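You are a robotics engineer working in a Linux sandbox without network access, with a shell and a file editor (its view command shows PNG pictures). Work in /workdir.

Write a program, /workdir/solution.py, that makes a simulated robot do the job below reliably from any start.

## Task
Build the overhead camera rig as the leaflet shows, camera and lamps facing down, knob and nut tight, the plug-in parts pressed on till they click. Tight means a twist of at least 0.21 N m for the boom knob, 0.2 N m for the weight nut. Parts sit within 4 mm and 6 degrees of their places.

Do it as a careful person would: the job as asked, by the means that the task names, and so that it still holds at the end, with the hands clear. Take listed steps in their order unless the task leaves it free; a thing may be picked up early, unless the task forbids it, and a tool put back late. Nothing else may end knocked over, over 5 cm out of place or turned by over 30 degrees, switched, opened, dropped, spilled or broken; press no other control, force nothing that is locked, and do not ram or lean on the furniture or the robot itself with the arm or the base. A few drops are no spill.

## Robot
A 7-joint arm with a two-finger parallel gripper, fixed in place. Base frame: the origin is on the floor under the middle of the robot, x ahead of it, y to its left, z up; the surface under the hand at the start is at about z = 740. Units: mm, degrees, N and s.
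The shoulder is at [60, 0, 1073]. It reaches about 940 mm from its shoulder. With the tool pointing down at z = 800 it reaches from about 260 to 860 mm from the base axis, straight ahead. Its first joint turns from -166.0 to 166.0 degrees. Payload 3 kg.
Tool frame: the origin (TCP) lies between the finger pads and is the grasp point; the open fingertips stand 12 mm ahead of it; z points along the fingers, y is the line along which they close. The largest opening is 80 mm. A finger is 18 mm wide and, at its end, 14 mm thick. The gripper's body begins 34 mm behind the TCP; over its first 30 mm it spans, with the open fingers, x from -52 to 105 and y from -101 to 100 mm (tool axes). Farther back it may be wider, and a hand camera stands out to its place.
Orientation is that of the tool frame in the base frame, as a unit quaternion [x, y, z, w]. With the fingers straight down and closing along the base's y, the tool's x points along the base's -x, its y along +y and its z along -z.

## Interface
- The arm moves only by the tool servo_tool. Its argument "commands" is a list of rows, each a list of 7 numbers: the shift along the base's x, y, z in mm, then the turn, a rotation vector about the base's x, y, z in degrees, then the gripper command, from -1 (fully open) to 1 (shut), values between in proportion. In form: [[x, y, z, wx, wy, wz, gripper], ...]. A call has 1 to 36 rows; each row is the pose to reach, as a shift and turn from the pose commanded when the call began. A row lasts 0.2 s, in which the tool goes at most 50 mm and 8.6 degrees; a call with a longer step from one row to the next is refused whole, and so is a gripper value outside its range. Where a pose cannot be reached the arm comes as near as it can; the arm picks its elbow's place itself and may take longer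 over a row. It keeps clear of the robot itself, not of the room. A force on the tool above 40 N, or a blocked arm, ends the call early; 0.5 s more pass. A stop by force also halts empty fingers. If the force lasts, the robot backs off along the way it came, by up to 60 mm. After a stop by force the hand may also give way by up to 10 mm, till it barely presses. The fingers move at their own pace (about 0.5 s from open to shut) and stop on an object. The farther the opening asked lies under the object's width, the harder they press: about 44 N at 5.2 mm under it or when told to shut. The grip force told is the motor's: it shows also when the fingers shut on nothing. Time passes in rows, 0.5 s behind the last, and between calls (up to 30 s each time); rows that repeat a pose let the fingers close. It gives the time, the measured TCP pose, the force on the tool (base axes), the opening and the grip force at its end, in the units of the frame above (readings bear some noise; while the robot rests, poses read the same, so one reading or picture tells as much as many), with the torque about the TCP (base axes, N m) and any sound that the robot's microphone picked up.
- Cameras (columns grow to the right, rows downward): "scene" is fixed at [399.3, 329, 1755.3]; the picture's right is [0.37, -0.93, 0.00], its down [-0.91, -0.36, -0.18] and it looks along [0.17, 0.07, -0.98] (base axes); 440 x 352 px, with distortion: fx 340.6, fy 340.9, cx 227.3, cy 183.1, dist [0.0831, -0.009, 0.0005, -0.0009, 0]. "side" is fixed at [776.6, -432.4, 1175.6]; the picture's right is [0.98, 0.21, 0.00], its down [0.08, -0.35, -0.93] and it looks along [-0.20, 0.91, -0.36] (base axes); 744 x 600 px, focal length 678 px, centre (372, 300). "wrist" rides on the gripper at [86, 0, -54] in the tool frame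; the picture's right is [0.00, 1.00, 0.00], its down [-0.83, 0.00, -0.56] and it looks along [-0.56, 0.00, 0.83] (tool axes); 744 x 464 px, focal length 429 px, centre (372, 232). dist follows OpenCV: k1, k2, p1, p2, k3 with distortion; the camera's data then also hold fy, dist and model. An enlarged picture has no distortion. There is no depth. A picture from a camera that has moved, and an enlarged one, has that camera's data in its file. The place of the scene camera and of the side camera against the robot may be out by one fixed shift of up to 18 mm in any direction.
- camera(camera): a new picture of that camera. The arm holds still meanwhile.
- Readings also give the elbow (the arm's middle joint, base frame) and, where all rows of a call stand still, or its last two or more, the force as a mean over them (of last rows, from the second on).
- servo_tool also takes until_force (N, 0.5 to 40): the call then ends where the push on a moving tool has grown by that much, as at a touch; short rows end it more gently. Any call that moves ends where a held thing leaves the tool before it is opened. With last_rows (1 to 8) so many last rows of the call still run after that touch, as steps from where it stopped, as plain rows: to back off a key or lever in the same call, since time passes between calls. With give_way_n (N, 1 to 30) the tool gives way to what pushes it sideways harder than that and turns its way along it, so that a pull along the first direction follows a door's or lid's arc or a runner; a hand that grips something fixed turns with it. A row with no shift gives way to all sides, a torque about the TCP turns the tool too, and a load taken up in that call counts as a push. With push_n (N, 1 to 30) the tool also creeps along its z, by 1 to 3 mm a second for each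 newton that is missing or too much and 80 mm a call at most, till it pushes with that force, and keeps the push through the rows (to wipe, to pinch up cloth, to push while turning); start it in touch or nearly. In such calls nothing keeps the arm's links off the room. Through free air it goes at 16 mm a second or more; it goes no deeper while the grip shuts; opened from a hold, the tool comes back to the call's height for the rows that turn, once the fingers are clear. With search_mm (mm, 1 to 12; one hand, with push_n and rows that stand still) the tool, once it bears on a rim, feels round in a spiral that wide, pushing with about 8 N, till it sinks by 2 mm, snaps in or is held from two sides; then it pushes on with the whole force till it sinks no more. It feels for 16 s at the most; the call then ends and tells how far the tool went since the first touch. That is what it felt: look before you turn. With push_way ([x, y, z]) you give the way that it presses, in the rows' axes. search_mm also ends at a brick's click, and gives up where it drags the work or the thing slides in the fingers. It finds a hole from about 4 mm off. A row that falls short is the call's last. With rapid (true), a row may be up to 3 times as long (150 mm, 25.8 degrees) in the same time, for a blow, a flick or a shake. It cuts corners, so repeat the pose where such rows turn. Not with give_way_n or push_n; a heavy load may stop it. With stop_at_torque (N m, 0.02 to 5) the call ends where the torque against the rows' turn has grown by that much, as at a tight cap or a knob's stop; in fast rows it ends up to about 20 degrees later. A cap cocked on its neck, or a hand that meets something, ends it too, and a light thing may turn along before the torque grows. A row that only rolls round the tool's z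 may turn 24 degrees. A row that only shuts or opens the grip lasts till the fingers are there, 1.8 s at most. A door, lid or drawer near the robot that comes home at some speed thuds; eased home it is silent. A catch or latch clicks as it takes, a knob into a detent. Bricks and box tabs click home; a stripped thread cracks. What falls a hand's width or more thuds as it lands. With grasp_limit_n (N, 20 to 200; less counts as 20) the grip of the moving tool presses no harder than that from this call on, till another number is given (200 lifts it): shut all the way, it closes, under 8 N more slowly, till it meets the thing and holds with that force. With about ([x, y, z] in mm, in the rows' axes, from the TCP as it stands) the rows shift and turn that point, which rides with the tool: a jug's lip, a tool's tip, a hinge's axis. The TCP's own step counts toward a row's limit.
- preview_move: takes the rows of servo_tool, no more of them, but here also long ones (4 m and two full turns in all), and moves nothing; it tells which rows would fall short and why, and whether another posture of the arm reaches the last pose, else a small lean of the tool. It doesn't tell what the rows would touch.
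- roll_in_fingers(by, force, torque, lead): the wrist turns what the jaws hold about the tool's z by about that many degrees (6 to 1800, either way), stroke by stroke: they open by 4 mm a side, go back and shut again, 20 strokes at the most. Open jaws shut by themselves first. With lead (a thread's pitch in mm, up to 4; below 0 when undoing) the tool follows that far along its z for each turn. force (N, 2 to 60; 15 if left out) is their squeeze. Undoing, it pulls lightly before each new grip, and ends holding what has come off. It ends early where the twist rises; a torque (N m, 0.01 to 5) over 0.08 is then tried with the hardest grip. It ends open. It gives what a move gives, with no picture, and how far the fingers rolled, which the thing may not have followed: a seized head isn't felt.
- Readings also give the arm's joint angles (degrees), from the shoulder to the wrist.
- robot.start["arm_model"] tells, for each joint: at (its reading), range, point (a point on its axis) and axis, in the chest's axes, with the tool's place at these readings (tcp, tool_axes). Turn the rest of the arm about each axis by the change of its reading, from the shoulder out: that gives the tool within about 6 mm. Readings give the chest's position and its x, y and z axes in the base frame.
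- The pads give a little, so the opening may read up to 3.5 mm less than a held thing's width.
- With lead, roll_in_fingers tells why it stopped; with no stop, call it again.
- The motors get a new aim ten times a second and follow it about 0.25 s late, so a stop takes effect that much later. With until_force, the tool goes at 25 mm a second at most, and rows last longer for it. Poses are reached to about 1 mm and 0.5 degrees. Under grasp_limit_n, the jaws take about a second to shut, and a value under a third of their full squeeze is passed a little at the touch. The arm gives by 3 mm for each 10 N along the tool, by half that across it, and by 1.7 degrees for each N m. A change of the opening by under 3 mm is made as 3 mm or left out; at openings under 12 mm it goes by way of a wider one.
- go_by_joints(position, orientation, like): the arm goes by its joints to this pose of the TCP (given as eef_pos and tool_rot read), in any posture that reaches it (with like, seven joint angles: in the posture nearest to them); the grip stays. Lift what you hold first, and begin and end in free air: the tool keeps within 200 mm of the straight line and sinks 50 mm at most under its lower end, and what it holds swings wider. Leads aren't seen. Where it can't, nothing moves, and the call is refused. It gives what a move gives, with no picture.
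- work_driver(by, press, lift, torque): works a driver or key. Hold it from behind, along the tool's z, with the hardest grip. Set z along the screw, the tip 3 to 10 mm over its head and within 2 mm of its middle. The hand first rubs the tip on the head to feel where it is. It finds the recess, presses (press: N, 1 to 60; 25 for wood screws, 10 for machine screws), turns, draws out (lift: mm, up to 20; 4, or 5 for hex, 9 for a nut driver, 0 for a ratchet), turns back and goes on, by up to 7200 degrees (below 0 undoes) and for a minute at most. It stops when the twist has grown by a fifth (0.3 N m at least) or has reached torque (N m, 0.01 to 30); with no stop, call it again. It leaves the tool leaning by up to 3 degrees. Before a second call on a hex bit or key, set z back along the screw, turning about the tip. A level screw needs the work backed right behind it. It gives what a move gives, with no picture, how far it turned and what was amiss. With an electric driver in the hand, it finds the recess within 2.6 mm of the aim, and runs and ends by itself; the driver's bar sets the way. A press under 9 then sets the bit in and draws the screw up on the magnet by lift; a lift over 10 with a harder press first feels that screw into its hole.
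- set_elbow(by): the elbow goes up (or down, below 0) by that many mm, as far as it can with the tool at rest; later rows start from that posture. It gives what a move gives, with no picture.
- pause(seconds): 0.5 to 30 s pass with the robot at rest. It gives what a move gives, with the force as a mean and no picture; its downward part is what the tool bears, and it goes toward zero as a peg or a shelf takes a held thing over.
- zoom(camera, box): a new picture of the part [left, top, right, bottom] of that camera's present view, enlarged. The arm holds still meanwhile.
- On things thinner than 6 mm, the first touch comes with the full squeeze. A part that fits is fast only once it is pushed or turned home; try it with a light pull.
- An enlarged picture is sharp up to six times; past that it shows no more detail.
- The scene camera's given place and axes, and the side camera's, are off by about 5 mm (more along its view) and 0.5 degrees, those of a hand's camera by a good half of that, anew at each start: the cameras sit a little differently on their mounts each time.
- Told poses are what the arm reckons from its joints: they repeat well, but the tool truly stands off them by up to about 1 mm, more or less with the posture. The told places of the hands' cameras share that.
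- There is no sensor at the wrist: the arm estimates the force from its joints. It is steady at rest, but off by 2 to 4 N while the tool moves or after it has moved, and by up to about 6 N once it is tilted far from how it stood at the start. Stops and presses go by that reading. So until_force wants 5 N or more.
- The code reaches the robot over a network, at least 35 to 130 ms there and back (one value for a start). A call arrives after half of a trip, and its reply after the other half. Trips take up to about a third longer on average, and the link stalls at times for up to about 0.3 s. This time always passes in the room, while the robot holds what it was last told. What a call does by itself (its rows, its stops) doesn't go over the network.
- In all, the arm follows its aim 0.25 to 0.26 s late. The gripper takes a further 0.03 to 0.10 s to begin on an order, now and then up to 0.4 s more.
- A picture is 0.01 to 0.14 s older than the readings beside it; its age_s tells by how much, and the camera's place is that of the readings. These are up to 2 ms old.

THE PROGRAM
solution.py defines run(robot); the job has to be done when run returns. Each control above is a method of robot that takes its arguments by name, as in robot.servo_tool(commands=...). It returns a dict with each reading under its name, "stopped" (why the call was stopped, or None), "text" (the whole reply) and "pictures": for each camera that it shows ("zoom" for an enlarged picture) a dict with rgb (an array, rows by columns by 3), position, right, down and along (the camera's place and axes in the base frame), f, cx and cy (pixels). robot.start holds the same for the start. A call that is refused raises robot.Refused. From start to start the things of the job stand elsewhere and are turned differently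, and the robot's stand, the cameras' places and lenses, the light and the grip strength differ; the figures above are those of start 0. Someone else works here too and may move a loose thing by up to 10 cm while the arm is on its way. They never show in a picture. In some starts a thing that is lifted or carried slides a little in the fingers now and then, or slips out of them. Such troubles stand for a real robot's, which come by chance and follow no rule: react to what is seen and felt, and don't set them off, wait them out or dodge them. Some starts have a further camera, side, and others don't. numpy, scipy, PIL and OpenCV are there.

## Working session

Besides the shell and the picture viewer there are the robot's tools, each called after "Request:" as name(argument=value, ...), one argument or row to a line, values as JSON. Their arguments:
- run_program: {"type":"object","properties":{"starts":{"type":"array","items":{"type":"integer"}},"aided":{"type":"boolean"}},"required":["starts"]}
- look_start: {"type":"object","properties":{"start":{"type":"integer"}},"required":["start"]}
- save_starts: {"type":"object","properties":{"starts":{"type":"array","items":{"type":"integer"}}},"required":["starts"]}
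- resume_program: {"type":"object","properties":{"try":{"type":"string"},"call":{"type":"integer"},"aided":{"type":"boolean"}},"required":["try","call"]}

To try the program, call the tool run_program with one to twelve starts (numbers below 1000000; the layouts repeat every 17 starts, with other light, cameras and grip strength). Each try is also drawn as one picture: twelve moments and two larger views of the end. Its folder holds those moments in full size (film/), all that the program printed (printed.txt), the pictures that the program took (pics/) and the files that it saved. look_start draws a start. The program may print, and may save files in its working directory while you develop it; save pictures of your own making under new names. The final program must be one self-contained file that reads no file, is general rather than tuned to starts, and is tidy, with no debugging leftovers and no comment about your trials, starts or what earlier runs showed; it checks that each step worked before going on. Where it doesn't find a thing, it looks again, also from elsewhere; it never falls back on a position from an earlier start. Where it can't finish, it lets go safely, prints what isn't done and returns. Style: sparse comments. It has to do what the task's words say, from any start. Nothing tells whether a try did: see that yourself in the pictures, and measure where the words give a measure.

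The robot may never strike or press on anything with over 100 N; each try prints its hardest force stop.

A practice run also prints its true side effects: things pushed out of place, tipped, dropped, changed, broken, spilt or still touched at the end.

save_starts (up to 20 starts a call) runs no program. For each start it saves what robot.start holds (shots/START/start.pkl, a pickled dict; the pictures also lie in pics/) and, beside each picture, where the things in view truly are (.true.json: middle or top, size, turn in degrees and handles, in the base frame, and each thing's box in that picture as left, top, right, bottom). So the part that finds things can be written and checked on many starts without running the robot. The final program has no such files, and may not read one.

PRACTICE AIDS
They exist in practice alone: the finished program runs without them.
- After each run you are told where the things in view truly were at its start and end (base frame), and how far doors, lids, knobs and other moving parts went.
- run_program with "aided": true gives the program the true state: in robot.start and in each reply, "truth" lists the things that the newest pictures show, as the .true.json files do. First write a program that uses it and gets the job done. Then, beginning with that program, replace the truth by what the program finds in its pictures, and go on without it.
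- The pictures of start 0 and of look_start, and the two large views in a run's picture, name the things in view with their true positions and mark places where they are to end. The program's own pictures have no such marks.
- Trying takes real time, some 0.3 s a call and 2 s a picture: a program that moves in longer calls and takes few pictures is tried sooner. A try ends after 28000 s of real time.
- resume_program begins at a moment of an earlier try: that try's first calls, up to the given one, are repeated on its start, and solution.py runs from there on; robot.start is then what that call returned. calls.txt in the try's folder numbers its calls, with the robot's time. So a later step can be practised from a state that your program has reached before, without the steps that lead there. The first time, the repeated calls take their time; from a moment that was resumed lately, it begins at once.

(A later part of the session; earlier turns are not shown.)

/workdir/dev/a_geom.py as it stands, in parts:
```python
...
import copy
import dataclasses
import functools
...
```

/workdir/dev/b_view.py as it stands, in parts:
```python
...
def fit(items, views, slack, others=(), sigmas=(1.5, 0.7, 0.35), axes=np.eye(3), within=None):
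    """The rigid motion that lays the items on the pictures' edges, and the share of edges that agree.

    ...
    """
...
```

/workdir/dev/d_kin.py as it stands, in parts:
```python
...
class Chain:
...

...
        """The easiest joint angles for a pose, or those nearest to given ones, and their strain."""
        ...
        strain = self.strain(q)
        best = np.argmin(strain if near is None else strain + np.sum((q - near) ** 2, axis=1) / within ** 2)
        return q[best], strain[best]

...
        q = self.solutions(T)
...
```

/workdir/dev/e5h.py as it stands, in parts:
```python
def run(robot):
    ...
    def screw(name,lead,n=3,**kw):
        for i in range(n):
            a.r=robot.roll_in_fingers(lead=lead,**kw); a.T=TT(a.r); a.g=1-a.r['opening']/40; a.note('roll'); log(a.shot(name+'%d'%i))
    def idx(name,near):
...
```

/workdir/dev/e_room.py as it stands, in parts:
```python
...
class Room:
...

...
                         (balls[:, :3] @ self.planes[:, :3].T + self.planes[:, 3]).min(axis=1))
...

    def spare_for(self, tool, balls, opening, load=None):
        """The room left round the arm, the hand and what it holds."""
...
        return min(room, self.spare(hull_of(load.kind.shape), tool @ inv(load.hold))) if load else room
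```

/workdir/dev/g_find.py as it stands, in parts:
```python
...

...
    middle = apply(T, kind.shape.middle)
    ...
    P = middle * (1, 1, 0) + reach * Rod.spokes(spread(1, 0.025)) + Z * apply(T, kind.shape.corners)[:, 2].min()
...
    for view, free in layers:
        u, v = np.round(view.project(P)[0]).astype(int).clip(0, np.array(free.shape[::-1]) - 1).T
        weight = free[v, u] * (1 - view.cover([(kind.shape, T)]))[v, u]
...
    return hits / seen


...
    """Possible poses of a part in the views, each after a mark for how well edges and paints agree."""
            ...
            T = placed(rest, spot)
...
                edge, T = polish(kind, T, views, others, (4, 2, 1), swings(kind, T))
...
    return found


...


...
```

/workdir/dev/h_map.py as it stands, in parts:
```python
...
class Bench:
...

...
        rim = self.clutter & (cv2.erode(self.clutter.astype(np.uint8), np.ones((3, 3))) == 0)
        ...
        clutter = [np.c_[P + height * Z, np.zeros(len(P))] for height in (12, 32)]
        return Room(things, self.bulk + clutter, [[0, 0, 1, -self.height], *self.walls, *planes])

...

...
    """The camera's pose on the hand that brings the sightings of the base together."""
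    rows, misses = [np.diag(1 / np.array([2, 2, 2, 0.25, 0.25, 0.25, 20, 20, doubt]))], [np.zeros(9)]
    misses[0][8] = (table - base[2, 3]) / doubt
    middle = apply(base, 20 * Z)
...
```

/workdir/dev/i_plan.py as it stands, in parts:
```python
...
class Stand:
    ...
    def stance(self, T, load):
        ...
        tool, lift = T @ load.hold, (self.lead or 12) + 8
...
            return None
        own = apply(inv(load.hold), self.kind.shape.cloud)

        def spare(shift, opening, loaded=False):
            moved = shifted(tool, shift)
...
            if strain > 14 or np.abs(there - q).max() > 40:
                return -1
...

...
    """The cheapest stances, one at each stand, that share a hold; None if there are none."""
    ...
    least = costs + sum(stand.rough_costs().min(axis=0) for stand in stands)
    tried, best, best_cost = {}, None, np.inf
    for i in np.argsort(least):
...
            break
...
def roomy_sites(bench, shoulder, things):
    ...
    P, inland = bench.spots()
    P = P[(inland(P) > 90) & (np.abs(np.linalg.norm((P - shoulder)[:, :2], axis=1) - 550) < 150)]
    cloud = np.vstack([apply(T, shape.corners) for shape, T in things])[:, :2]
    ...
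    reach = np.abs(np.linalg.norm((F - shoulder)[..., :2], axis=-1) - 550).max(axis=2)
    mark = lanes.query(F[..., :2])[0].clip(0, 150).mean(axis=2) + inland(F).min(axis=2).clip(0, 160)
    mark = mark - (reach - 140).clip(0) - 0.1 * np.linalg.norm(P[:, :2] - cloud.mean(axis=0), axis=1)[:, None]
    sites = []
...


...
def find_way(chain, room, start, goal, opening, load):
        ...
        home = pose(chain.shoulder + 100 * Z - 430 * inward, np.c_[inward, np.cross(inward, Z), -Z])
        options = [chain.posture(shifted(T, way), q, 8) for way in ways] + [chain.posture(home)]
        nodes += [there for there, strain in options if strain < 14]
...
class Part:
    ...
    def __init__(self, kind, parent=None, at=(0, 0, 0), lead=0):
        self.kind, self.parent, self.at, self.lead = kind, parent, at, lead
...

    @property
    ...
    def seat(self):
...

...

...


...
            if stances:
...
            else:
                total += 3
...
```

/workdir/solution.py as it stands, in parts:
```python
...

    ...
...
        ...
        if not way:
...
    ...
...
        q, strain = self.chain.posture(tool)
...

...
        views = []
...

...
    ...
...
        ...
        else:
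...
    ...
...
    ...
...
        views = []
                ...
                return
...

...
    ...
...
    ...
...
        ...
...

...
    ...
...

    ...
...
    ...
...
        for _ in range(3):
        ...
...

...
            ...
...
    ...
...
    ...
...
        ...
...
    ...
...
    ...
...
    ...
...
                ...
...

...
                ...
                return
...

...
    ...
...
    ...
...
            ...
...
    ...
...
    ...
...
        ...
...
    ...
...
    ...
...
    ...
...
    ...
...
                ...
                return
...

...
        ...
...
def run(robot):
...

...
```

View /tmp/m.png

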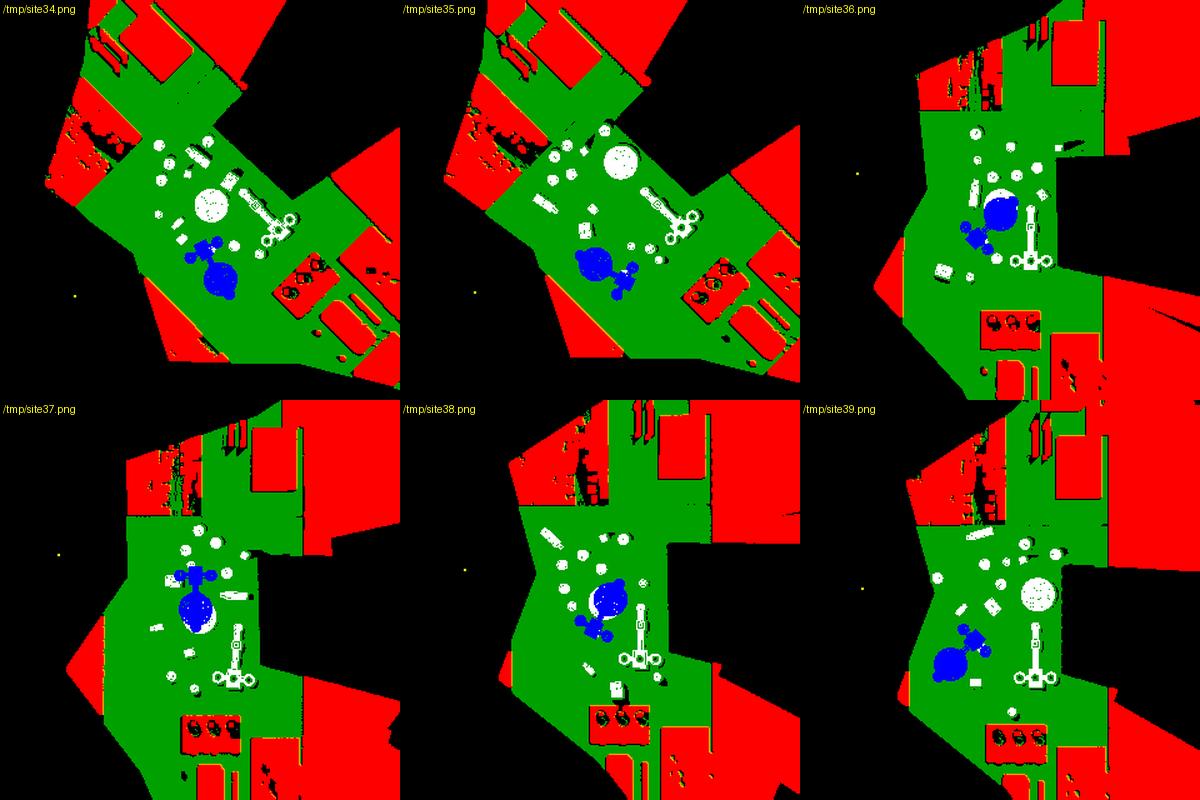

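```bash
cd /workdir/dev && python3 - <<'E'
s=open('d_kin.py').read()
s+='''
    def postures(self, T):
        """Workable postures for a pose, with the elbow in different places, the easiest first."""
        q = self.solutions(T)
        strain = self.strain(q) if len(q) else np.zeros(0)
        while len(q) and strain.min() < 11:
            best = q[strain.argmin()]
            yield best, strain.min()
            strain[np.abs(q[:, 6] - best[6]) < 14] = np.inf
'''
open('d_kin.py','w').write(s)
s=open('e_room.py').read()
s=s.replace('''    def spare_for(self, tool, balls, opening, load=None):
        """The room left round the arm, the hand and what it holds."""
        reach = np.minimum(self.tree.query(balls[:, :3], distance_upper_bound=140)[0],
                           (balls[:, :3] @ self.planes[:, :3].T + self.planes[:, 3]).min(axis=1))
        room = min((reach - balls[:, 3]).min() - 10, self.spare(hand(round(opening)), tool))
''','''    def spare_round(self, balls):
        far = np.minimum(self.tree.query(balls[:, :3], distance_upper_bound=140)[0],
                         (balls[:, :3] @ self.planes[:, :3].T + self.planes[:, 3]).min(axis=1))
        return (far - balls[:, 3]).min() - 10

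    def spare_for(self, tool, balls, opening, load=None):
        """The room left round the arm, the hand and what it holds."""
        room = min(self.spare_round(balls), self.spare(hand(round(opening)), tool))
''')
open('e_room.py','w').write(s)
s=open('i_plan.py').read()
s=s.replace('''        q, strain = self.chain.posture(tool)
        if strain > 11:
            return None
''','''        free = ((q, s) for q, s in self.chain.postures(tool) if self.room.spare_round(self.chain.forward(q)[1]) > 2)
        q, strain = next(free, (None, None))
        if q is None:
            return None
''')
s=s.replace('''            there, strain = self.chain.posture(moved, q)
''','''            there, strain = self.chain.posture(moved, q, 5)
''')
s=s.replace('''    return [pose(P[i], spins(Z, yaws[mark[i].argmax()])) for i in np.argsort(-mark.max(axis=1))]
''','''    sites = []
    while len(sites) < 5 and mark.max(initial=-np.inf) > -np.inf:
        i, k = np.unravel_index(mark.argmax(), mark.shape)
        sites.append(pose(P[i], spins(Z, yaws[k])))
        mark[np.ix_(np.linalg.norm(P - P[i], axis=1) < 100, np.cos(yaws - yaws[k]) > 0)] = -np.inf
    return sites
''')
s=s.replace("- 550) < 110)]","- 550) < 150)]").replace("mark = lanes.query(F[..., :2])[0].min(axis=2).clip(0, 150)","mark = lanes.query(F[..., :2])[0].clip(0, 150).mean(axis=2)").replace("(reach - 90).clip(0) - 0.1","(reach - 140).clip(0) - 0.1")
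s+='''

def assembled(parts, site):
    """The parts' poses in the finished rig."""
    poses = {parts[0]: site}
    for part in parts[1:]:
        poses[part] = poses[part.parent] @ pose(part.at)
    return poses


def effort(chain, bench, parts, site, limit):
    """How much work it is to build at a site, up to a limit, and the parts that would be out of reach there."""
    now, blocked, total = {part: part.T for part in parts}, [], 0
    for part, seat in assembled(parts, site).items():
        T, now[part] = now[part], None
        if part.parent and total < limit:
            others = [(p.kind.shape, U) for p, U in now.items() if U is not None]
            source = [] if T is None else [Stand(chain, bench, part.kind, [T], others)]
            target = Stand(chain, bench, part.kind, [seat], others, part.lead)
            stances = transfer(*source, target, patience=1)
            if stances:
                total += sum(stance.cost for stance in stances) / 8
            elif not transfer(target, patience=1):
                total += 100
            else:
                total += 3
                blocked += [] if transfer(*source, patience=1) else [part]
        now[part] = seat
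    return total, blocked
'''
s=s.replace("def transfer(*stands):","def transfer(*stands, patience=12):").replace("tried, best, best_cost, patience = {}, None, np.inf, 12","tried, best, best_cost = {}, None, np.inf")
s=s.replace('''        if least[i] >= best_cost - 0.5 or not patience:''','''        if least[i] >= best_cost - 0.5 or (best and patience < 2):''')
s=s.replace("return (self.parent.T if self.parent.built else self.parent.seat) @ pose(self.at)","return self.parent.T @ pose(self.at)")
s=s.replace("options = [chain.posture(shifted(T, way), q) for way in ways]","options = [chain.posture(shifted(T, way), q, 8) for way in ways]")
open('i_plan.py','w').write(s)
s=open('d_kin.py').read()
s=s.replace("def posture(self, T, near=None):","def posture(self, T, near=None, within=15):").replace("axis=1) / 15 ** 2)","axis=1) / within ** 2)")
open('d_kin.py','w').write(s)
s=open('g_find.py').read()
s=s.replace('''                found.append((edge, match(kind, T, layers), on_wood(kind, T, layers), T))
''','''                found.append((edge * np.sqrt(match(kind, T, layers)), T))
''')
s=s.replace("if match(kind, T, layers) > 0.25 and on_wood(kind, T, layers) > 0.3:","if match(kind, T, layers) > 0.25 and on_ground(kind, T, layers, ground) > 0.3:")
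s=s.replace('def on_wood(kind, T, layers):\n    """The share of bare wood in a ring round a part."""','def on_ground(kind, T, layers, ground):\n    """The share of a paint in a ring round a part."""')
s=s.replace("    wood, seen = 0, 1\n","    hits, seen = 0, 1\n").replace("wood, seen = wood + (weight * view.paints[-1, v, u]).sum(), seen + weight.sum()\n    return wood / seen","hits, seen = hits + weight @ view.paints[PAINTS.index(ground), v, u], seen + weight.sum()\n    return hits / seen")
s=s.replace("def sight(kind, rests, views, others, centre, count=4):",'def sight(kind, rests, views, others, centre, count=4, ground="wood"):')
s+='''

def evidence(kind, T, views, others):
    """How many more of a part's edge points are borne out by the views than not."""
    offset, clear = sightings([(kind.shape, T)], views, 2, others)[2:]
    return np.sum((clear * np.exp(-0.5 * (offset / 0.6) ** 2)).max(axis=1, initial=0) - 0.35)


def nearest_alike(kind, T, like):
    """Among the poses that look the same as T, the one turned least from another."""
    return min((T @ S for S in kind.alike(2)), key=lambda U: -np.sum(U[:3, :3] * like[:3, :3]))
'''
open('g_find.py','w').write(s)
E
cat > j_eyes.py <<'E'


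TABLE = 740.0
# Turn from the middle, distance and outward lean of the hand for looking over the table.
NEAR_ROW, FAR_ROW = [(-18, 400, -12), (18, 400, -12)], [(20, 520, 5), (0, 520, 5), (-20, 520, 5)]
FURTHER_ROWS = [[(-42, 500, 0), (-40, 380, -20), (0, 370, -28)], [(40, 380, -20), (42, 500, 0), (8, 620, -15)]]


class Scout:
    """Moves the arm about and keeps track of where things are."""

    def __init__(self, robot):
        self.arm, self.parts = Arm(robot), parts_list()
        self.chain, self.base, self.charted = self.arm.chain, self.parts[0], False
        scene = camera_of(robot.start["pictures"]["scene"])
        self.bench = Bench(TABLE, scene[:3, 3] + scene[:3, 2] * (TABLE - scene[2, 3]) / scene[2, 2])

    def things(self, *without):
        return [part.item for part in self.parts if part.T is not None and part not in without]

    def rig(self, *without):
        return [part.item for part in self.parts if part.built and part not in without]

    def bearing(self, point):
        return np.degrees(np.arctan2(*(point - self.chain.shoulder)[1::-1]))

    def room(self):
        headroom = [] if self.charted else [[0, 0, 1, -self.bench.height - 125]]
        return self.bench.room(self.things(), headroom)

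    def look(self):
        view = self.arm.look()
        if self.arm.load:
            view.blinds.append((self.arm.load.kind.shape, view.tool @ inv(self.arm.load.hold)))
        return view

    def travel(self, tool, like=None):
        """Go through free air to a pose."""
        arm = self.arm
        goal, strain = self.chain.posture(tool, like, 5)
        way = strain < 20 and find_way(self.chain, self.room(), arm.q, goal, arm.opening, arm.load)
        if not way:
            raise Trouble("there is no free way for the arm")
        for q in way:
            for share in np.arange(np.abs(q - arm.q)[:3].max() // 45 + 1, 0, -1):
                step = arm.q + (q - arm.q) / share
                arm.swing(step)
                if np.abs(arm.q - step).max() > 10:
                    arm.repose(step)
        arm.reach(tool)

    def overlook(self, stations, middle):
        views = []
        if not self.arm.load:
            self.arm.open(0)
        for swing, far, outward in stations:
            R = turn(Z, self.bearing(middle) + swing)
            height = 410 + (self.arm.load.kind.shape.radius if self.arm.load else 0)
            spot = np.r_[self.chain.shoulder[:2], self.bench.height + height] + far * R[:, 0]
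            self.travel(pose(spot, R @ turn(Y, -outward) @ DOWN))
            views.append(self.look())
        return views

    def aimed(self, point, far, swing, outward):
        """The tool's pose from which the camera looks straight at a point; None if the arm can't be there."""
        R = turn(Z, self.bearing(point) + swing) @ turn(Y, -outward) @ DOWN
        tool = pose(point - R @ apply(self.arm.mount, far * Z), R)
        q, strain = self.chain.posture(tool)
        fits = strain < 8 and self.room().spare_for(*self.chain.forward(q), self.arm.opening, self.arm.load) > 12
        return tool if fits else None

    def circle(self, point, angles):
        """Views of a point from several sides."""
        views = []
        for swing, outward in angles:
            options = (self.aimed(point, far, swing * k, outward) for k in (1, 0.6) for far in (230, 290, 360))
            tool = next((tool for tool in options if tool is not None), None)
            if tool is not None:
                self.travel(tool)
                views.append(self.look())
        return views

    def identify(self, kind, views, tumbled=False):
        """Give the parts of a kind whose places are unknown the best sightings in the views."""
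        wanted = [part for part in self.parts if part.kind is kind and part.T is None]
        others, rests, found = self.things() + self.bench.boards, kind.rests if tumbled else kind.rests[:1], []
        for k, rest in enumerate(rests if wanted else ()):
            rest = shifted(rest, self.bench.height * Z)
            seen = sight(kind, [rest], views, others, self.bench.centre, len(wanted) + 2)
            if tumbled and self.base.T is not None:
                raised = sight(kind, [shifted(rest, 20 * Z)], views, [i for i in others if i[0] is not BASE.shape],
                               self.bench.centre, 3, "black")
                seen += [(m, T) for m, T in raised if gap(T @ pose(kind.shape.middle), self.base.T)[0] < 75]
            found += [(mark - 0.03 * (k > 0), T) for mark, T in seen]
        log("identify", kind.name, sorted((round(m, 2) for m, T in found), reverse=True)[:5])  # DEV
        for mark, T in sorted(found, key=lambda f: -f[0]):
            inner = kind.shape.middle + 0.6 * (kind.shape.cloud - kind.shape.middle)
            taken = any(shape.depth(apply(inv(U) @ T, inner)).max() > 0 for shape, U in self.things())
            if wanted and mark > 0.38 and not taken:
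                wanted.pop(0).T = T
                self.bench.claim(kind.shape, T)

    def survey(self):
        """Find the leaflet and the parts, and learn how the camera sits on the hand."""
        arm, bench, views, leaflet = self.arm, self.bench, [], None
        arm.line(shifted(arm.tool, max(bench.height + 410 - arm.tool[2, 3], 0) * Z), 40)
        for stations in (NEAR_ROW + FAR_ROW, *FURTHER_ROWS):
            views += self.overlook(stations, bench.centre)
            if not bench.boards and (leaflet := find_leaflet(views[2:], bench.height)):
                bench.add_leaflet(*leaflet)
            self.identify(BASE, views)
            if leaflet and self.base.T is not None:
                break
        else:
            raise Trouble("the leaflet or the base is not to be seen")
        close = self.circle(apply(self.base.T, 20 * Z), [(-75, -10), (0, -30), (0, 8), (75, -10)])
        self.calibrate(views, close, 2.0)
        for kind in (BOOM, THICK, CAMERA, KNOB, BATTERY, WINDSHIELD, WEIGHT, LAMP, NUT, MICROPHONE, THIN):
            self.identify(kind, views)
        bench.chart(views, self.things())
        for part in self.parts:
            if part.T is None:
                self.search(part)
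        self.charted = True
        rise = self.touch_table() - bench.height
        bench.height += rise
        for part in self.parts:
            part.T = shifted(part.T, rise * Z)
        self.calibrate(views, close, 0.3)

    def calibrate(self, views, close, doubt):
        for _ in range(2):
            self.base.T = polish(BASE, self.base.T, close or views, [], (3, 1.5, 0.7), range(0, 90, 10))[1]
            self.arm.mount = calibrated(self.arm.mount, self.base.T, views + close, self.bench.height, doubt)
            for view in views + close:
                view.remount(self.arm.mount)

    def touch_table(self):
        """The table's height as the fingertips feel it."""
        arm = self.arm
        for spot in parking_spots(self.bench, self.chain.shoulder, self.things(), CAMERA, self.base.T[:3, 3]):
            tool = pose(spot + 12 * Z, turn(Z, self.bearing(spot)) @ DOWN)
            q = self.chain.posture(tool)[0]
            if q is not None and self.room().spare_for(shifted(tool, 8 * Z), self.chain.forward(q)[1], 0) > 5:
                self.travel(shifted(tool, 25 * Z))
                arm.line(shifted(tool, 7 * Z), 5)
                arm.line(shifted(tool, -8 * Z), 0.6, until_force=6)
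                height, touched = arm.tool[2, 3] - 12, arm.stopped
                log("table", height, arm.force, touched)  # DEV
                arm.line(shifted(tool, 40 * Z))
                if touched and abs(height - self.bench.height) < 5:
                    return height
        return self.bench.height

    def search(self, part, middle=None):
        """Look over the table, from more and more places, till the part is seen."""
        views = []
        for stations in (NEAR_ROW + FAR_ROW, *FURTHER_ROWS):
            views += self.overlook(stations, self.bench.centre if middle is None else middle)
            self.track(views, lost=True)
            self.refresh(views)
            for kind in dict.fromkeys(p.kind for p in self.parts if p.T is None):
                self.identify(kind, views, tumbled=True)
            if part.T is not None:
                return
        raise Trouble(f"the {part.kind.name} is not to be seen")

    def refresh(self, views, *without):
        """Forget the places of loose parts that should show in the views and don't."""
        for part in self.parts:
            if part.T is not None and not part.built and part not in without:
                others, kind = self.things(part), part.kind
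                shown = [v for v in views if v.sees(apply(part.T, kind.shape.corners), others).mean() > 0.85]
                if shown:
                    edge, T = polish(kind, part.T, shown, others, (2, 1))
                    paint = match(kind, T, uncovered(shown, others))
                    if edge * np.sqrt(paint) < 0.27:
                        log("gone", kind.name, edge, paint)  # DEV
                        part.T = None

    def track(self, views, lost=False):
        """Fit the rig as a whole to the views; gives the share of its edges that agree."""
        rig, score = self.rig(), 1.0
        if rig:
            tries = [np.eye(4)]
            if lost:
                tries += [nudged(np.eye(4), np.r_[0, 0, 0, 0, 0, a], self.base.T[:3, 3]) for a in (-16, -8, 8, 16)]
            sigmas = (6, 3, 1.5, 0.8) if lost else (2.5, 1.2, 0.6)
            fits = [(*fit([(s, D @ T) for s, T in rig], views, (3, 3, 0.5, 0.05, 0.05, 2), (), sigmas), D) for D in tries]
            D, score, start = max(fits, key=lambda f: f[1])
            log("track", round(score, 2), np.round(gap(D @ start @ self.base.T, self.base.T), 1))  # DEV
            if score > 0.3:
                for part in self.parts:
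                    if part.built:
                        part.T = D @ start @ part.T
        return score

    def examine(self, part, views):
        """Fit a loose part to close views; in doubt, try its other ways of resting too."""
        kind, others = part.kind, self.things(part)
        starts = [part.T]
        if part.tumbled:
            middle, floor = apply(part.T, kind.shape.middle), apply(part.T, kind.shape.corners)[:, 2].min()
            starts += [shifted(rest, (*middle[:2], floor)) for rest in kind.rests]
        fits = [polish(kind, T, views, others, (3, 1.5, 0.7, 0.4), swings(kind, T) if k else (0, -10, 10))
                for k, T in enumerate(starts)]
        proofs = [evidence(kind, T, views, others) * (1 if k else 1.1) for k, (_, T) in enumerate(fits)]
        edge, T = fits[np.argmax(proofs)]
        paint = match(kind, T, uncovered(views, others))
        log("examine", kind.name, round(edge, 2), round(paint, 2), np.round(proofs), np.round(gap(T, part.T), 1))  # DEV
        part.T = T if edge > 0.3 and paint > 0.3 else None
        if part.T is None:
            raise Trouble(f"the {kind.name} is not where it was")

    def gauge(self, views):
        """Measure how the held part sits in the fingers."""
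        load = self.arm.load
        views = [view.at(np.eye(4)) for view in views]
        for view in views:
            del view.blinds[1:]
        T, shape, about = inv(load.hold), load.kind.shape, (np.zeros(3), 250)
        D, firm = fit([(shape, T)], views, (0.8, 0.4, 0.3, 0.3, 0.8, 0.6), (), (1, 0.5, 0.3), within=about)
        best = firm + 0.06, D @ T
        down = -self.arm.tool[2, :3]
        for slide, swing in ((0, 0), (4, 0), (8, 0), (2, -9), (2, 9)):
            start = nudged(T, np.r_[slide * down * (1, 0, 1), 0, swing, 0], np.zeros(3))
            D, score = fit([(shape, start)], views, (3, 0.5, 3, 0.5, 6, 1), (), (2, 1, 0.5, 0.3), within=about)
            best = max(best, (score, D @ start), key=lambda b: b[0])
        log("gauge", round(firm, 2), round(best[0], 2), (best[1] @ load.hold)[:3, 3], rotvec(best[1] @ load.hold))  # DEV
        if best[0] > 0.3:
            load.hold = inv(best[1])
        return best[0] > 0.3

    def lookouts(self, view, tool, q, point, target):
        """Two poses near the given one, turned the same, from which a target's edges near a point show well."""
        side, room, options = unit(tool[:3, 1] * (1, 1, 0)), self.room(), []
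        for ahead, aside, up in itertools.product((-35, 0, 35), (-50, -25, 0, 25, 50), (8, 35)):
            T = shifted(tool, ahead * np.cross(side, Z) + aside * side + up * Z)
            there, strain = self.chain.posture(T, q, 5)
            if strain < 14 and room.spare_for(*self.chain.forward(there), self.arm.opening, self.arm.load) > 3:
                moved = view.at(T)
                P = moved.edges(*target.item, self.rig(target))[0]
                shown = np.exp(-np.sum((P - point) ** 2, axis=1) / 35 ** 2).sum()
                options.append((shown / np.linalg.norm(moved.eye - point), unit(moved.eye - point), T))
        if not options:
            return [tool]
        first = max(options, key=lambda o: o[0])
        second = max(options, key=lambda o: o[0] * min(np.linalg.norm(o[1] - first[1]), 0.45))
        return sorted((first[2], second[2]), key=lambda T: gap(T, self.arm.tool)[0])
E
cat > k_job.py <<'E'


PITCH, TWIST, THREAD = 1.25, 0.4, 7.5


class Builder(Scout):
    """Takes the parts and puts them on, checking each."""

    def stand(self, part, poses, lead=None, future=False):
        others = self.things(part) + (self.future() if future else [])
        return Stand(self.chain, self.bench, part.kind, poses, others, lead)

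    def future(self):
        """The parts that are yet to come on the rig, at their places."""
        poses = assembled(self.parts, self.site if not self.base.built else self.base.T)
        return [(part.kind.shape, T) for part, T in poses.items() if not part.built]

    def creep(self, tool, step=4.0):
        """A slow straight move that gives up at a touch."""
        for _ in range(3):
            idle = self.arm.force
            self.arm.line(tool, step, until_force=7)
            if not self.arm.stopped:
                return self.arm.reach(tool, step)
            if np.linalg.norm(self.arm.force - idle) > 5:
                break
        if gap(self.arm.tool, tool)[0] > 1.5:
            raise Trouble("the hand met something")

    def take(self, part, stance):
        """Grip and lift a part; False if it turns out to lie otherwise than planned for."""
        arm, planned = self.arm, part.T
        self.way_out = Z
        self.travel(shifted(stance.tool, stance.back), stance.q)
        arm.open(stance.opening)
        views = [self.look()]
        self.examine(part, views)
        self.refresh(views, part)
        far, angle = gap(*(T @ pose(part.kind.shape.middle) for T in (planned, part.T)))
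        if far > 4 or angle > 6 or any(p.T is None for p in self.parts):
            return False
        self.way_out = unit(stance.back)
        self.creep(shifted(part.T @ inv(planned) @ stance.tool, stance.back * 0.5))
        self.examine(part, views + [self.look()])
        self.creep(part.T @ inv(planned) @ stance.tool)
        arm.open(0)
        log("grip", part.kind.name, stance.load.width, arm.opening, arm.force)  # DEV
        if abs(arm.opening + 0.5 - stance.load.width) > 4:
            arm.open(stance.opening)
            raise Trouble(f"the fingers missed the {part.kind.name}")
        arm.load, part.T, self.way_out = dataclasses.replace(stance.load, width=arm.opening), None, Z
        self.gauge([self.look()])
        arm.line(shifted(arm.tool, (stance.lift + (part.lead if part.perched else 0)) * Z), 8)
        return True

    def press(self, goal, force, idle):
        """Go down till the held part bears with a force or clicks; gives the height left above the goal."""
        arm = self.arm
        for _ in range(45):
            felt, left = arm.force - idle, arm.tool[2, 3] - goal[2, 3]
            if "snap" in arm.sounds or felt[2] > force or left < -5:
                break
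            if felt[2] < 4 and left > 1.5:
                arm.line(shifted(arm.tool, -(left + 0.5) * Z), 1.2, until_force=6)
            else:
                aside = (felt[:2] - felt[:2].clip(-3, 3)) * 0.12 * (felt[2] > 7)
                arm.shift((*aside, -np.clip((force - felt[2]) / 3, 0.8, 2)))
        log("press", force, arm.force - idle, arm.tool[:3, 3] - goal[:3, 3], arm.sounds)  # DEV
        return arm.tool[2, 3] - goal[2, 3]

    def ease(self, idle):
        for _ in range(4):
            felt = self.arm.force - idle
            if np.linalg.norm(felt) > 5:
                self.arm.shift(felt * (0.12, 0.12, 0.35))

    def let_go(self, part, stance):
        arm = self.arm
        part.T, self.way_out = arm.tool @ inv(arm.load.hold), unit(stance.back)
        arm.open(stance.opening)
        arm.line(shifted(arm.tool, stance.back), 10)

    def set_down(self, part, stance):
        """Put the held part on the table."""
        arm = self.arm
        self.travel(shifted(stance.T @ arm.load.hold, (stance.lift + 10) * Z), stance.q)
        self.gauge([self.look()])
        goal = stance.T @ arm.load.hold
        arm.reach(shifted(goal, 12 * Z), 6)
        idle, arm.sounds = arm.force, ""
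        left = self.press(goal, 5, idle)
        if left < -5 or left > 12:
            raise Trouble(f"the {part.kind.name} does not stand on the table")
        self.let_go(part, stance)
        part.T, part.perched = stance.T, False
        self.bench.claim(*part.item)
        self.examine(part, [self.look()])

    def parking(self, part, rest, spot):
        """The stand for a part at a free spot; a lying one points across the arm, which can then lean along it."""
        heading = np.arctan2(rest[1, 2], rest[0, 2])
        if abs(rest[2, 2]) < 0.7:
            yaws = np.radians(self.bearing(spot) + np.array([90, -90, 60, -60, 120, -120])) - heading
        else:
            yaws = np.radians(np.arange(0, 360 / part.kind.symmetry, 30) if part.kind.symmetry else [0])
        rest = shifted(rest, self.bench.height * Z)
        return self.stand(part, [placed(rest, (*spot[:2], yaw)) for yaw in yaws], future=True)

    def spots_for(self, part, near):
        return parking_spots(self.bench, self.chain.shoulder, self.things(part) + self.future(), part.kind, near)

    def move_aside(self, part):
        """Set a part down where it is easier to take, more upright if that can be done; False if it can't be moved."""
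        source = self.stand(part, [part.T])
        if transfer(source, patience=1):
            rests = [r for r in sorted(part.kind.rests, key=lambda r: -r[2, 2]) if r[2, 2] > part.T[2, 2] - 0.5]
            for rest, spot in itertools.product(rests, self.spots_for(part, part.T[:3, 3])):
                stances = transfer(source, self.parking(part, rest, spot), patience=4)
                if stances:
                    log("aside", part.kind.name, spot, rest[2, 2], [round(s.cost, 1) for s in stances])  # DEV
                    if self.take(part, stances[0]):
                        self.set_down(part, stances[1])
                    return True
        return False

    def unload(self, part):
        """Put the held part down at a free spot, as it is held."""
        for spot, rest in itertools.product(self.spots_for(part, self.arm.tool[:3, 3]), part.kind.rests):
            stance = self.parking(part, rest, spot).best(self.arm.load)
            if stance:
                return self.set_down(part, stance)
        raise Trouble(f"there is no place to put the {part.kind.name} down")

    def make_room(self, part):
        """Move a loose neighbour that keeps the hand from a part."""
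        loose = [p for p in self.parts[1:] if p is not part and p.T is not None and not p.built]
        for other in sorted(loose, key=lambda p: gap(p.T, part.T)[0])[:4]:
            without = Stand(self.chain, self.bench, part.kind, [part.T], self.things(part, other))
            if transfer(without, patience=1) and self.move_aside(other):
                return
        raise Trouble(f"the hand can't get at the {part.kind.name}")

    def fetch(self, part):
        """One move that brings a part nearer to its seat; gives the stance there once the part is in hand."""
        twins = [p for p in self.parts if p.kind is part.kind and not p.built and p.T is not None]
        for twin in [part] if part.perched else sorted(twins, key=lambda p: gap(p.T, self.base.T)[0]):
            stances = transfer(self.stand(twin, [twin.T]), self.stand(twin, [part.seat], part.lead))
            if stances:
                part.T, twin.T, part.tumbled, twin.tumbled = twin.T, part.T, twin.tumbled, part.tumbled
                log("fetch", part.kind.name, [(round(s.cost, 1), round(lean(-s.tool[:3, 2]))) for s in stances], stances[0].load.hold[:3, 3])  # DEV
                return stances[1] if self.take(part, stances[0]) else None
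        if not self.move_aside(part):
            self.make_room(part)
        return None

    def aim(self, part, views):
        """Measure the held part and its seat in the views; gives the seat."""
        self.gauge(views)
        if self.track(views) < 0.3 and self.track(views, lost=True) < 0.3:
            raise Trouble("the rig is not where it was")
        parent, within = part.parent, (apply(part.seat, part.lead / 2 * Z), 55)
        D, score = fit([parent.item], views, (1, 1, 0.4, 0.2, 0.2, 2), self.rig(parent), (1.2, 0.6, 0.3), within=within)
        log("aim", round(score, 2), (D @ part.seat - part.seat)[:3, 3], rotvec(D))  # DEV
        return D @ part.seat if score > 0.3 else part.seat

    def put_on(self, part, stance):
        """Bring the held part over its seat and let it in."""
        arm, joint, views = self.arm, part.kind.joint, []
        turned = inv(nearest_alike(part.kind, part.seat, stance.T)) @ stance.T
        turned = inv(part.seat) @ nearest_alike(part.kind, part.seat, stance.T) @ pose(R=turned[:3, :3])
        above = shifted(part.seat @ turned @ arm.load.hold, (part.lead + 6) * Z)
        for tool in self.lookouts(self.look(), above, stance.q, apply(part.seat, part.lead * Z), part.parent):
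            self.travel(tool, stance.q)
            views.append(self.look())
        seat = self.aim(part, views)
        self.travel(shifted(seat @ turned @ arm.load.hold, (part.lead + 6) * Z), stance.q)
        self.gauge([self.look()])
        goal = seat @ turned @ arm.load.hold
        arm.reach(shifted(goal, (part.lead + 3) * Z), 4)
        idle, arm.sounds, rest = arm.force, "", THREAD if joint == "screw" else 0
        left = self.press(goal, 8, idle)
        if left > rest + 2.5:
            left = self.press(goal, 14, idle)
        if left > rest + 2.5 and "snap" not in arm.sounds:
            self.ease(idle)
            arm.shift(rows=2, push_n=10, push_way=[0, 0, -1], search_mm=4)
            left = self.press(goal, 10, idle)
        if left > rest + 3 and "snap" not in arm.sounds:
            self.ease(idle)
            arm.line(shifted(arm.tool, (part.lead + 10 - left) * Z), 4)
            raise Trouble(f"the {part.kind.name} does not go in")
        if joint == "snap":
            self.press(goal, 31, idle)
            part.fast = "snap" in arm.sounds
        self.ease(idle)
        self.let_go(part, stance)
        part.T, part.perched = shifted(seat, rest * Z), True

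    def inspect(self, part):
        """Look at a part that should be on its seat; it counts as built if it is home there."""
        arm, views = self.arm, [self.look()]
        top = apply(part.seat, part.kind.shape.size[2] * Z)
        for tool in self.lookouts(views[0], arm.tool, arm.q, top, part):
            self.travel(tool, arm.q)
            views.append(self.look())
        self.track(views)
        self.judge(part, views)

    def judge(self, part, views):
        seat, fits = part.seat, []
        for up in (0, 4, 8, 14):
            start = shifted(seat, up * Z)
            D, score = fit([(part.kind.shape, start)], views, (1.5, 1.5, 3, 2, 2, 3), self.rig(part), (2, 1, 0.5))
            fits.append((score - 0.003 * up, D @ start))
        score, T = max(fits, key=lambda f: f[0])
        paint = match(part.kind, T, uncovered(views, []))
        off, angle = apply(T, part.kind.shape.middle) - apply(seat, part.kind.shape.middle), gap(T, seat)[1]
        log("judge", part.kind.name, round(score, 2), round(paint, 2), off, round(angle, 1), part.fast)  # DEV
        part.perched = score > 0.35 and paint > 0.3
        part.built = part.perched and part.fast and np.linalg.norm(off) < 2.6 and angle < 5
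        part.T = T if part.perched else None
        if part.built:
            part.T = pose(seat[:3, 3], seat[:3, :3]) if part.kind.joint == "screw" else T @ pose()
            part.T = pose(T[:3, 3] * (1, 1, 0) + seat[2, 3] * Z, turn(Z, rotvec(T @ inv(seat))[2]) @ seat[:3, :3])

    def over(self, part, height, opening):
        """Bring the upright hand over a part on the rig; gives its pose with the TCP at a height on the part."""
        room, best = self.bench.room(self.things(part)), (-np.inf, None, None)
        for yaw in range(0, 360, 15):
            tool = pose(apply(part.T, height * Z), turn(Z, yaw) @ DOWN)
            q, strain = self.chain.posture(tool)
            if strain < 11:
                mark = min(room.spare_for(*self.chain.forward(q), opening), 6) - strain - abs(q[6] - self.arm.q[6]) / 60
                best = max(best, (mark, tool, q), key=lambda b: b[0])
        if best[1] is None:
            raise Trouble(f"the arm can't stand over the {part.kind.name}")
        self.way_out = Z
        self.travel(shifted(best[1], 45 * Z), best[2])
        self.arm.open(opening)
        return best[1]

    def tighten(self, part):
        arm, width = self.arm, part.kind.grips[0][1]
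        tool = self.over(part, 15.5, width + 12)
        self.creep(tool)
        for _ in range(5):
            arm.call("roll_in_fingers", by=1800, force=15, torque=TWIST, lead=PITCH)
            arm.grip = 1 - arm.opening / 40
            log("roll", arm.stopped, arm.tool[:3, 3] - part.seat[:3, 3], arm.sounds)  # DEV
            part.fast = "twist" in str(arm.stopped)
            arm.line(pose((*tool[:2, 3], max(arm.tool[2, 3], part.seat[2, 3] + 15)), tool[:3, :3]), 6)
            if arm.stopped or part.fast:
                break
        arm.line(shifted(arm.tool, 60 * Z), 10)

    def push_home(self, part):
        """Press on a plug-in part with the shut fingers."""
        arm = self.arm
        tool = self.over(part, part.kind.shape.size[2] + 12, 0)
        self.creep(shifted(tool, 6 * Z))
        idle, arm.sounds = arm.force, ""
        self.press(tool, 33, idle)
        part.fast = "snap" in arm.sounds
        self.ease(idle)
        arm.line(shifted(tool, 50 * Z), 10)

    def advance(self, part):
        """One step towards a part being home."""
        lost = next((p for p in self.parts if p.T is None and not p.missing), None)
        if self.arm.load:
            stance = self.stand(part, [part.seat], part.lead).best(self.arm.load) if part.misses % 3 else None
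            if not stance:
                return self.unload(part)
        elif lost or part.T is None:
            return self.search(lost or part)
        elif part.perched and not part.fast and gap(part.T, part.seat)[0] < (10 if part.kind.joint == "screw" else 3.5):
            (self.tighten if part.kind.joint == "screw" else self.push_home)(part)
            return self.inspect(part)
        elif not (stance := self.fetch(part)):
            return None
        self.put_on(part, stance)
        return self.inspect(part)

    def regroup(self, part):
        """Get the hand out of whatever it was doing."""
        arm = self.arm
        q = self.chain.forward(arm.q)
        if self.room().spare_for(*q, arm.opening, arm.load) < 10:
            arm.line(shifted(arm.tool, 40 * self.way_out), 4, until_force=12)
        if part.T is None and not arm.load:
            part.tumbled, part.perched = True, False
            if gap(arm.tool, part.seat)[0] < 160:
                part.T = part.seat
                self.inspect(part)

    def build(self, part):
        for _ in range(16):
            try:
                self.advance(part)
            except Trouble as trouble:
                log("TROUBLE", trouble)  # DEV
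                part.misses += 1
                if part.misses > 6:
                    raise
                with contextlib.suppress(Trouble):
                    self.regroup(part)
            if part.built:
                return
        raise Trouble(f"the {part.kind.name} does not get home")

    def lay_out(self):
        """Choose where the boom will point, and clear away what the rig would put out of reach."""
        base, best = self.base, (np.inf, [], None)
        for site in [base.T @ S for S in BASE.alike()] + [None]:
            if site is None and best[0] > 16:
                for site in roomy_sites(self.bench, self.chain.shoulder, self.things(base)):
                    work, blocked = effort(self.chain, self.bench, self.parts, site, best[0] - 4)
                    best = min(best, (work + 4, blocked, site), key=lambda b: b[0])
            elif site is not None:
                best = min(best, (*effort(self.chain, self.bench, self.parts, site, best[0]), site), key=lambda b: b[0])
        _, blocked, self.site = best
        log("site", round(best[0], 1), self.site[:3, 3], self.site[:3, 0], [p.kind.name for p in blocked])  # DEV
        while gap(base.T, self.site)[0] > 15:
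            stances = transfer(self.stand(base, [base.T]), self.stand(base, [self.site]))
            if not stances:
                raise Trouble("the base can't be moved within reach")
            if self.take(base, stances[0]):
                self.set_down(base, stances[1])
        base.T, base.built = nearest_alike(BASE, base.T, self.site), True
        for part in blocked:
            for _ in range(3):
                before = part.T
                if not self.move_aside(part) or gap(before, part.T)[0] > 30:
                    break

    def work(self):
        self.way_out = Z
        self.survey()
        self.lay_out()
        for part in self.parts[1:]:
            self.build(part)
        self.arm.line(shifted(self.arm.tool, 60 * Z))


def run(robot):
    builder = Builder(robot)
    try:
        builder.work()
    except Trouble as trouble:
        print(f"Stopped: {trouble}.")
    undone = [part.kind.name for part in builder.parts if not part.built]
    print("Not done: " + ", ".join(undone) if undone else "The rig is built.")
E
python3 - <<'E'
s=open('a_geom.py').read(); s=s.replace("import copy\n","import contextlib\nimport copy\n"); open('a_geom.py','w').write(s)
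s=open('i_plan.py').read()
s=s.replace('''        self.T, self.built, self.fast = None, False, kind.joint == "loose"
''','''        self.T, self.fast, self.misses = None, kind.joint == "loose", 0
        self.built = self.perched = self.tumbled = self.missing = False
''');open('i_plan.py','w').write(s)
s=open('h_map.py').read()
s=s.replace("def room(self, things):","def room(self, things, planes=()):").replace("*self.walls])","*self.walls, *planes])")
s=s.replace("def calibrated(mount, base, views, table):","def calibrated(mount, base, views, table, doubt):").replace("20, 20, 0.3]))]","20, 20, doubt]))]").replace("base[2, 3]) / 0.3","base[2, 3]) / doubt")
open('h_map.py','w').write(s)
E
cat > z_dev.py <<'E'


import pickle, time, traceback
from PIL import Image
np.set_printoptions(precision=1, suppress=True, linewidth=200)
LOG = open("log.txt", "w")
DEV = dict(n=0, t=0, job=None, truth={})
def log(*a): print(f"{DEV['t']:.0f}|{DEV['n']}", *a, file=LOG, flush=True)
_note, _look, _init, _run = Arm.note, Scout.look, Scout.__init__, run
def note(self, reply):
    _note(self, reply); DEV["t"] = reply["time"]
    if reply.get("heard") or self.stopped and "push" not in self.stopped and "force" not in self.stopped: log("  reply", str(self.stopped)[:90], reply.get("heard"))
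def look(self):
    v = _look(self); DEV["n"] += 1; name = f"v{DEV['n']:03d}"
    Image.fromarray(v.rgb).save(name + ".jpg", quality=97)
    L = self.arm.load
    pickle.dump(dict(f=v.f, cx=v.centre[0] + .5, cy=v.centre[1] + .5, tool=v.tool, mount=v.mount, opening=self.arm.opening, q=self.arm.q,
        load=L and (L.kind.name, L.hold), parts=[(p.T, p.built) for p in self.parts], table=self.bench.height), open(name + ".pkl", "wb"))
    return v
def init(self, robot): _init(self, robot); DEV["job"] = self
Arm.note, Scout.look, Scout.__init__ = note, look, init
def run(robot):
    try: _run(robot)
    except Exception: log(traceback.format_exc()); print("CRASH", traceback.format_exc()[-300:])
    pickle.dump({k: v for k, v in vars(DEV["job"].bench).items() if k != "boards"}, open("bench.pkl", "wb"))
    log("END cpu", round(time.process_time()))
E
cd .. && sh build.sh a_ b_ c_ d_k e_ f_ g_ h_ i_ j_ k_ z_
```

```text
(no output)
```

Request:
run_program(
  starts=[54,56],
)

```text
start 54: the program ran to its end; ended at 1166 s after 792 calls; force stops 0; side effects: none; picture: runs/019_start54/film.png
truly, at the start (base frame, mm): rig base middle [626.0, -246.0, 761.0], turned -91.0 degrees; boom arm middle [769.0, -401.0, 768.0], turned -95.0 degrees; counterweight middle [603.0, -93.0, 745.0], turned 91.0 degrees; counterweight middle [735.0, -71.0, 745.0], turned 127.0 degrees; counterweight middle [571.0, 20.0, 745.0], turned -162.0 degrees; small camera middle [519.0, -104.0, 761.0], turned -7.0 degrees; puck lamp middle [622.0, 99.0, 755.0], turned 118.0 degrees; puck lamp middle [691.0, 48.0, 755.0], turned 97.0 degrees; thick pole middle [760.0, -161.0, 753.0], turned 177.0 degrees; thin pole middle [804.0, 0.0, 796.0], turned -124.0 degrees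; boom knob middle [513.0, -483.0, 749.0], turned 175.0 degrees; weight nut middle [590.0, -37.0, 748.0], turned -160.0 degrees; camera battery middle [585.0, -389.0, 749.0], turned 13.0 degrees; plug-in microphone middle [453.0, -289.0, 750.0], turned -168.0 degrees; foam windshield middle [605.0, -532.0, 755.0], turned 61.0 degrees
truly, at the end (base frame, mm): rig base middle [626.0, -246.0, 761.0], turned -91.0 degrees; boom arm middle [769.0, -401.0, 768.0], turned -95.0 degrees; counterweight middle [603.0, -93.0, 745.0], turned 91.0 degrees; counterweight middle [735.0, -71.0, 745.0], turned 127.0 degrees; counterweight middle [571.0, 20.0, 745.0], turned -162.0 degrees; small camera middle [519.0, -104.0, 761.0], turned -7.0 degrees; puck lamp middle [622.0, 99.0, 755.0], turned 118.0 degrees; puck lamp middle [691.0, 48.0, 755.0], turned 97.0 degrees; thick pole middle [626.0, -274.0, 787.0], turned -88.0 degrees; thin pole middle [804.0, 0.0, 796.0], turned -124.0 degrees; boom knob middle [513.0, -483.0, 749.0], turned 175.0 degrees; weight nut middle [590.0, -37.0, 748.0], turned -160.0 degrees; camera battery middle [585.0, -389.0, 749.0], turned 13.0 degrees; plug-in microphone middle [453.0, -289.0, 750.0], turned -168.0 degrees; foam windshield middle [605.0, -532.0, 755.0], turned 61.0 degrees; leaflet middle [965.0, -223.0, 882.0], turned -88.0 degrees
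Stopped: the thick pole is not to be seen.
Not done: thick pole, thin pole, boom, boom knob, counterweight, counterweight, counterweight, weight nut, camera, battery, lamp, lamp, microphone, windshield

start 56: the program ran to its end; ended at 350 s after 230 calls; force stops 0; side effects: none; picture: runs/019_start56/film.png
truly, at the start (base frame, mm): rig base middle [765.0, -23.0, 761.0], turned -68.0 degrees; boom arm middle [755.0, -262.0, 768.0], turned -90.0 degrees; counterweight middle [618.0, 19.0, 745.0], turned -132.0 degrees; counterweight middle [364.0, 44.0, 745.0], turned 17.0 degrees; counterweight middle [553.0, 98.0, 745.0], turned 92.0 degrees; small camera middle [584.0, -72.0, 761.0], turned 129.0 degrees; puck lamp middle [713.0, 179.0, 755.0], turned -27.0 degrees; puck lamp middle [835.0, 138.0, 755.0], turned -173.0 degrees; thick pole middle [531.0, 219.0, 753.0], turned -164.0 degrees; thin pole middle [705.0, 116.0, 796.0], turned -69.0 degrees; boom knob middle [541.0, -235.0, 749.0], turned 119.0 degrees; weight nut middle [640.0, 108.0, 748.0], turned 91.0 degrees; camera battery middle [516.0, -374.0, 749.0], turned -178.0 degrees; plug-in microphone middle [460.0, -83.0, 750.0], turned 51.0 degrees; foam windshield middle [662.0, -491.0, 755.0], turned -147.0 degrees
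truly, at the end (base frame, mm): rig base middle [765.0, -23.0, 761.0], turned -68.0 degrees; boom arm middle [780.0, -63.0, 952.0], turned -69.0 degrees; counterweight middle [618.0, 19.0, 745.0], turned -132.0 degrees; counterweight middle [364.0, 44.0, 745.0], turned 17.0 degrees; counterweight middle [553.0, 98.0, 745.0], turned 92.0 degrees; small camera middle [584.0, -72.0, 761.0], turned 129.0 degrees; puck lamp middle [713.0, 179.0, 755.0], turned -27.0 degrees; puck lamp middle [835.0, 138.0, 755.0], turned -173.0 degrees; thick pole middle [765.0, -23.0, 813.0], turned -159.0 degrees; thin pole middle [765.0, -23.0, 902.0], turned -159.0 degrees; boom knob middle [541.0, -235.0, 749.0], turned 119.0 degrees; weight nut middle [640.0, 108.0, 748.0], turned 91.0 degrees; camera battery middle [516.0, -374.0, 749.0], turned -178.0 degrees; plug-in microphone middle [460.0, -83.0, 750.0], turned 51.0 degrees; foam windshield middle [662.0, -491.0, 755.0], turned -147.0 degrees; leaflet middle [949.0, -123.0, 882.0], turned -90.0 degrees
Stopped: the hand can't get at the boom.
Not done: boom, boom knob, counterweight, counterweight, counterweight, weight nut, camera, battery, lamp, lamp, microphone, windshield
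```

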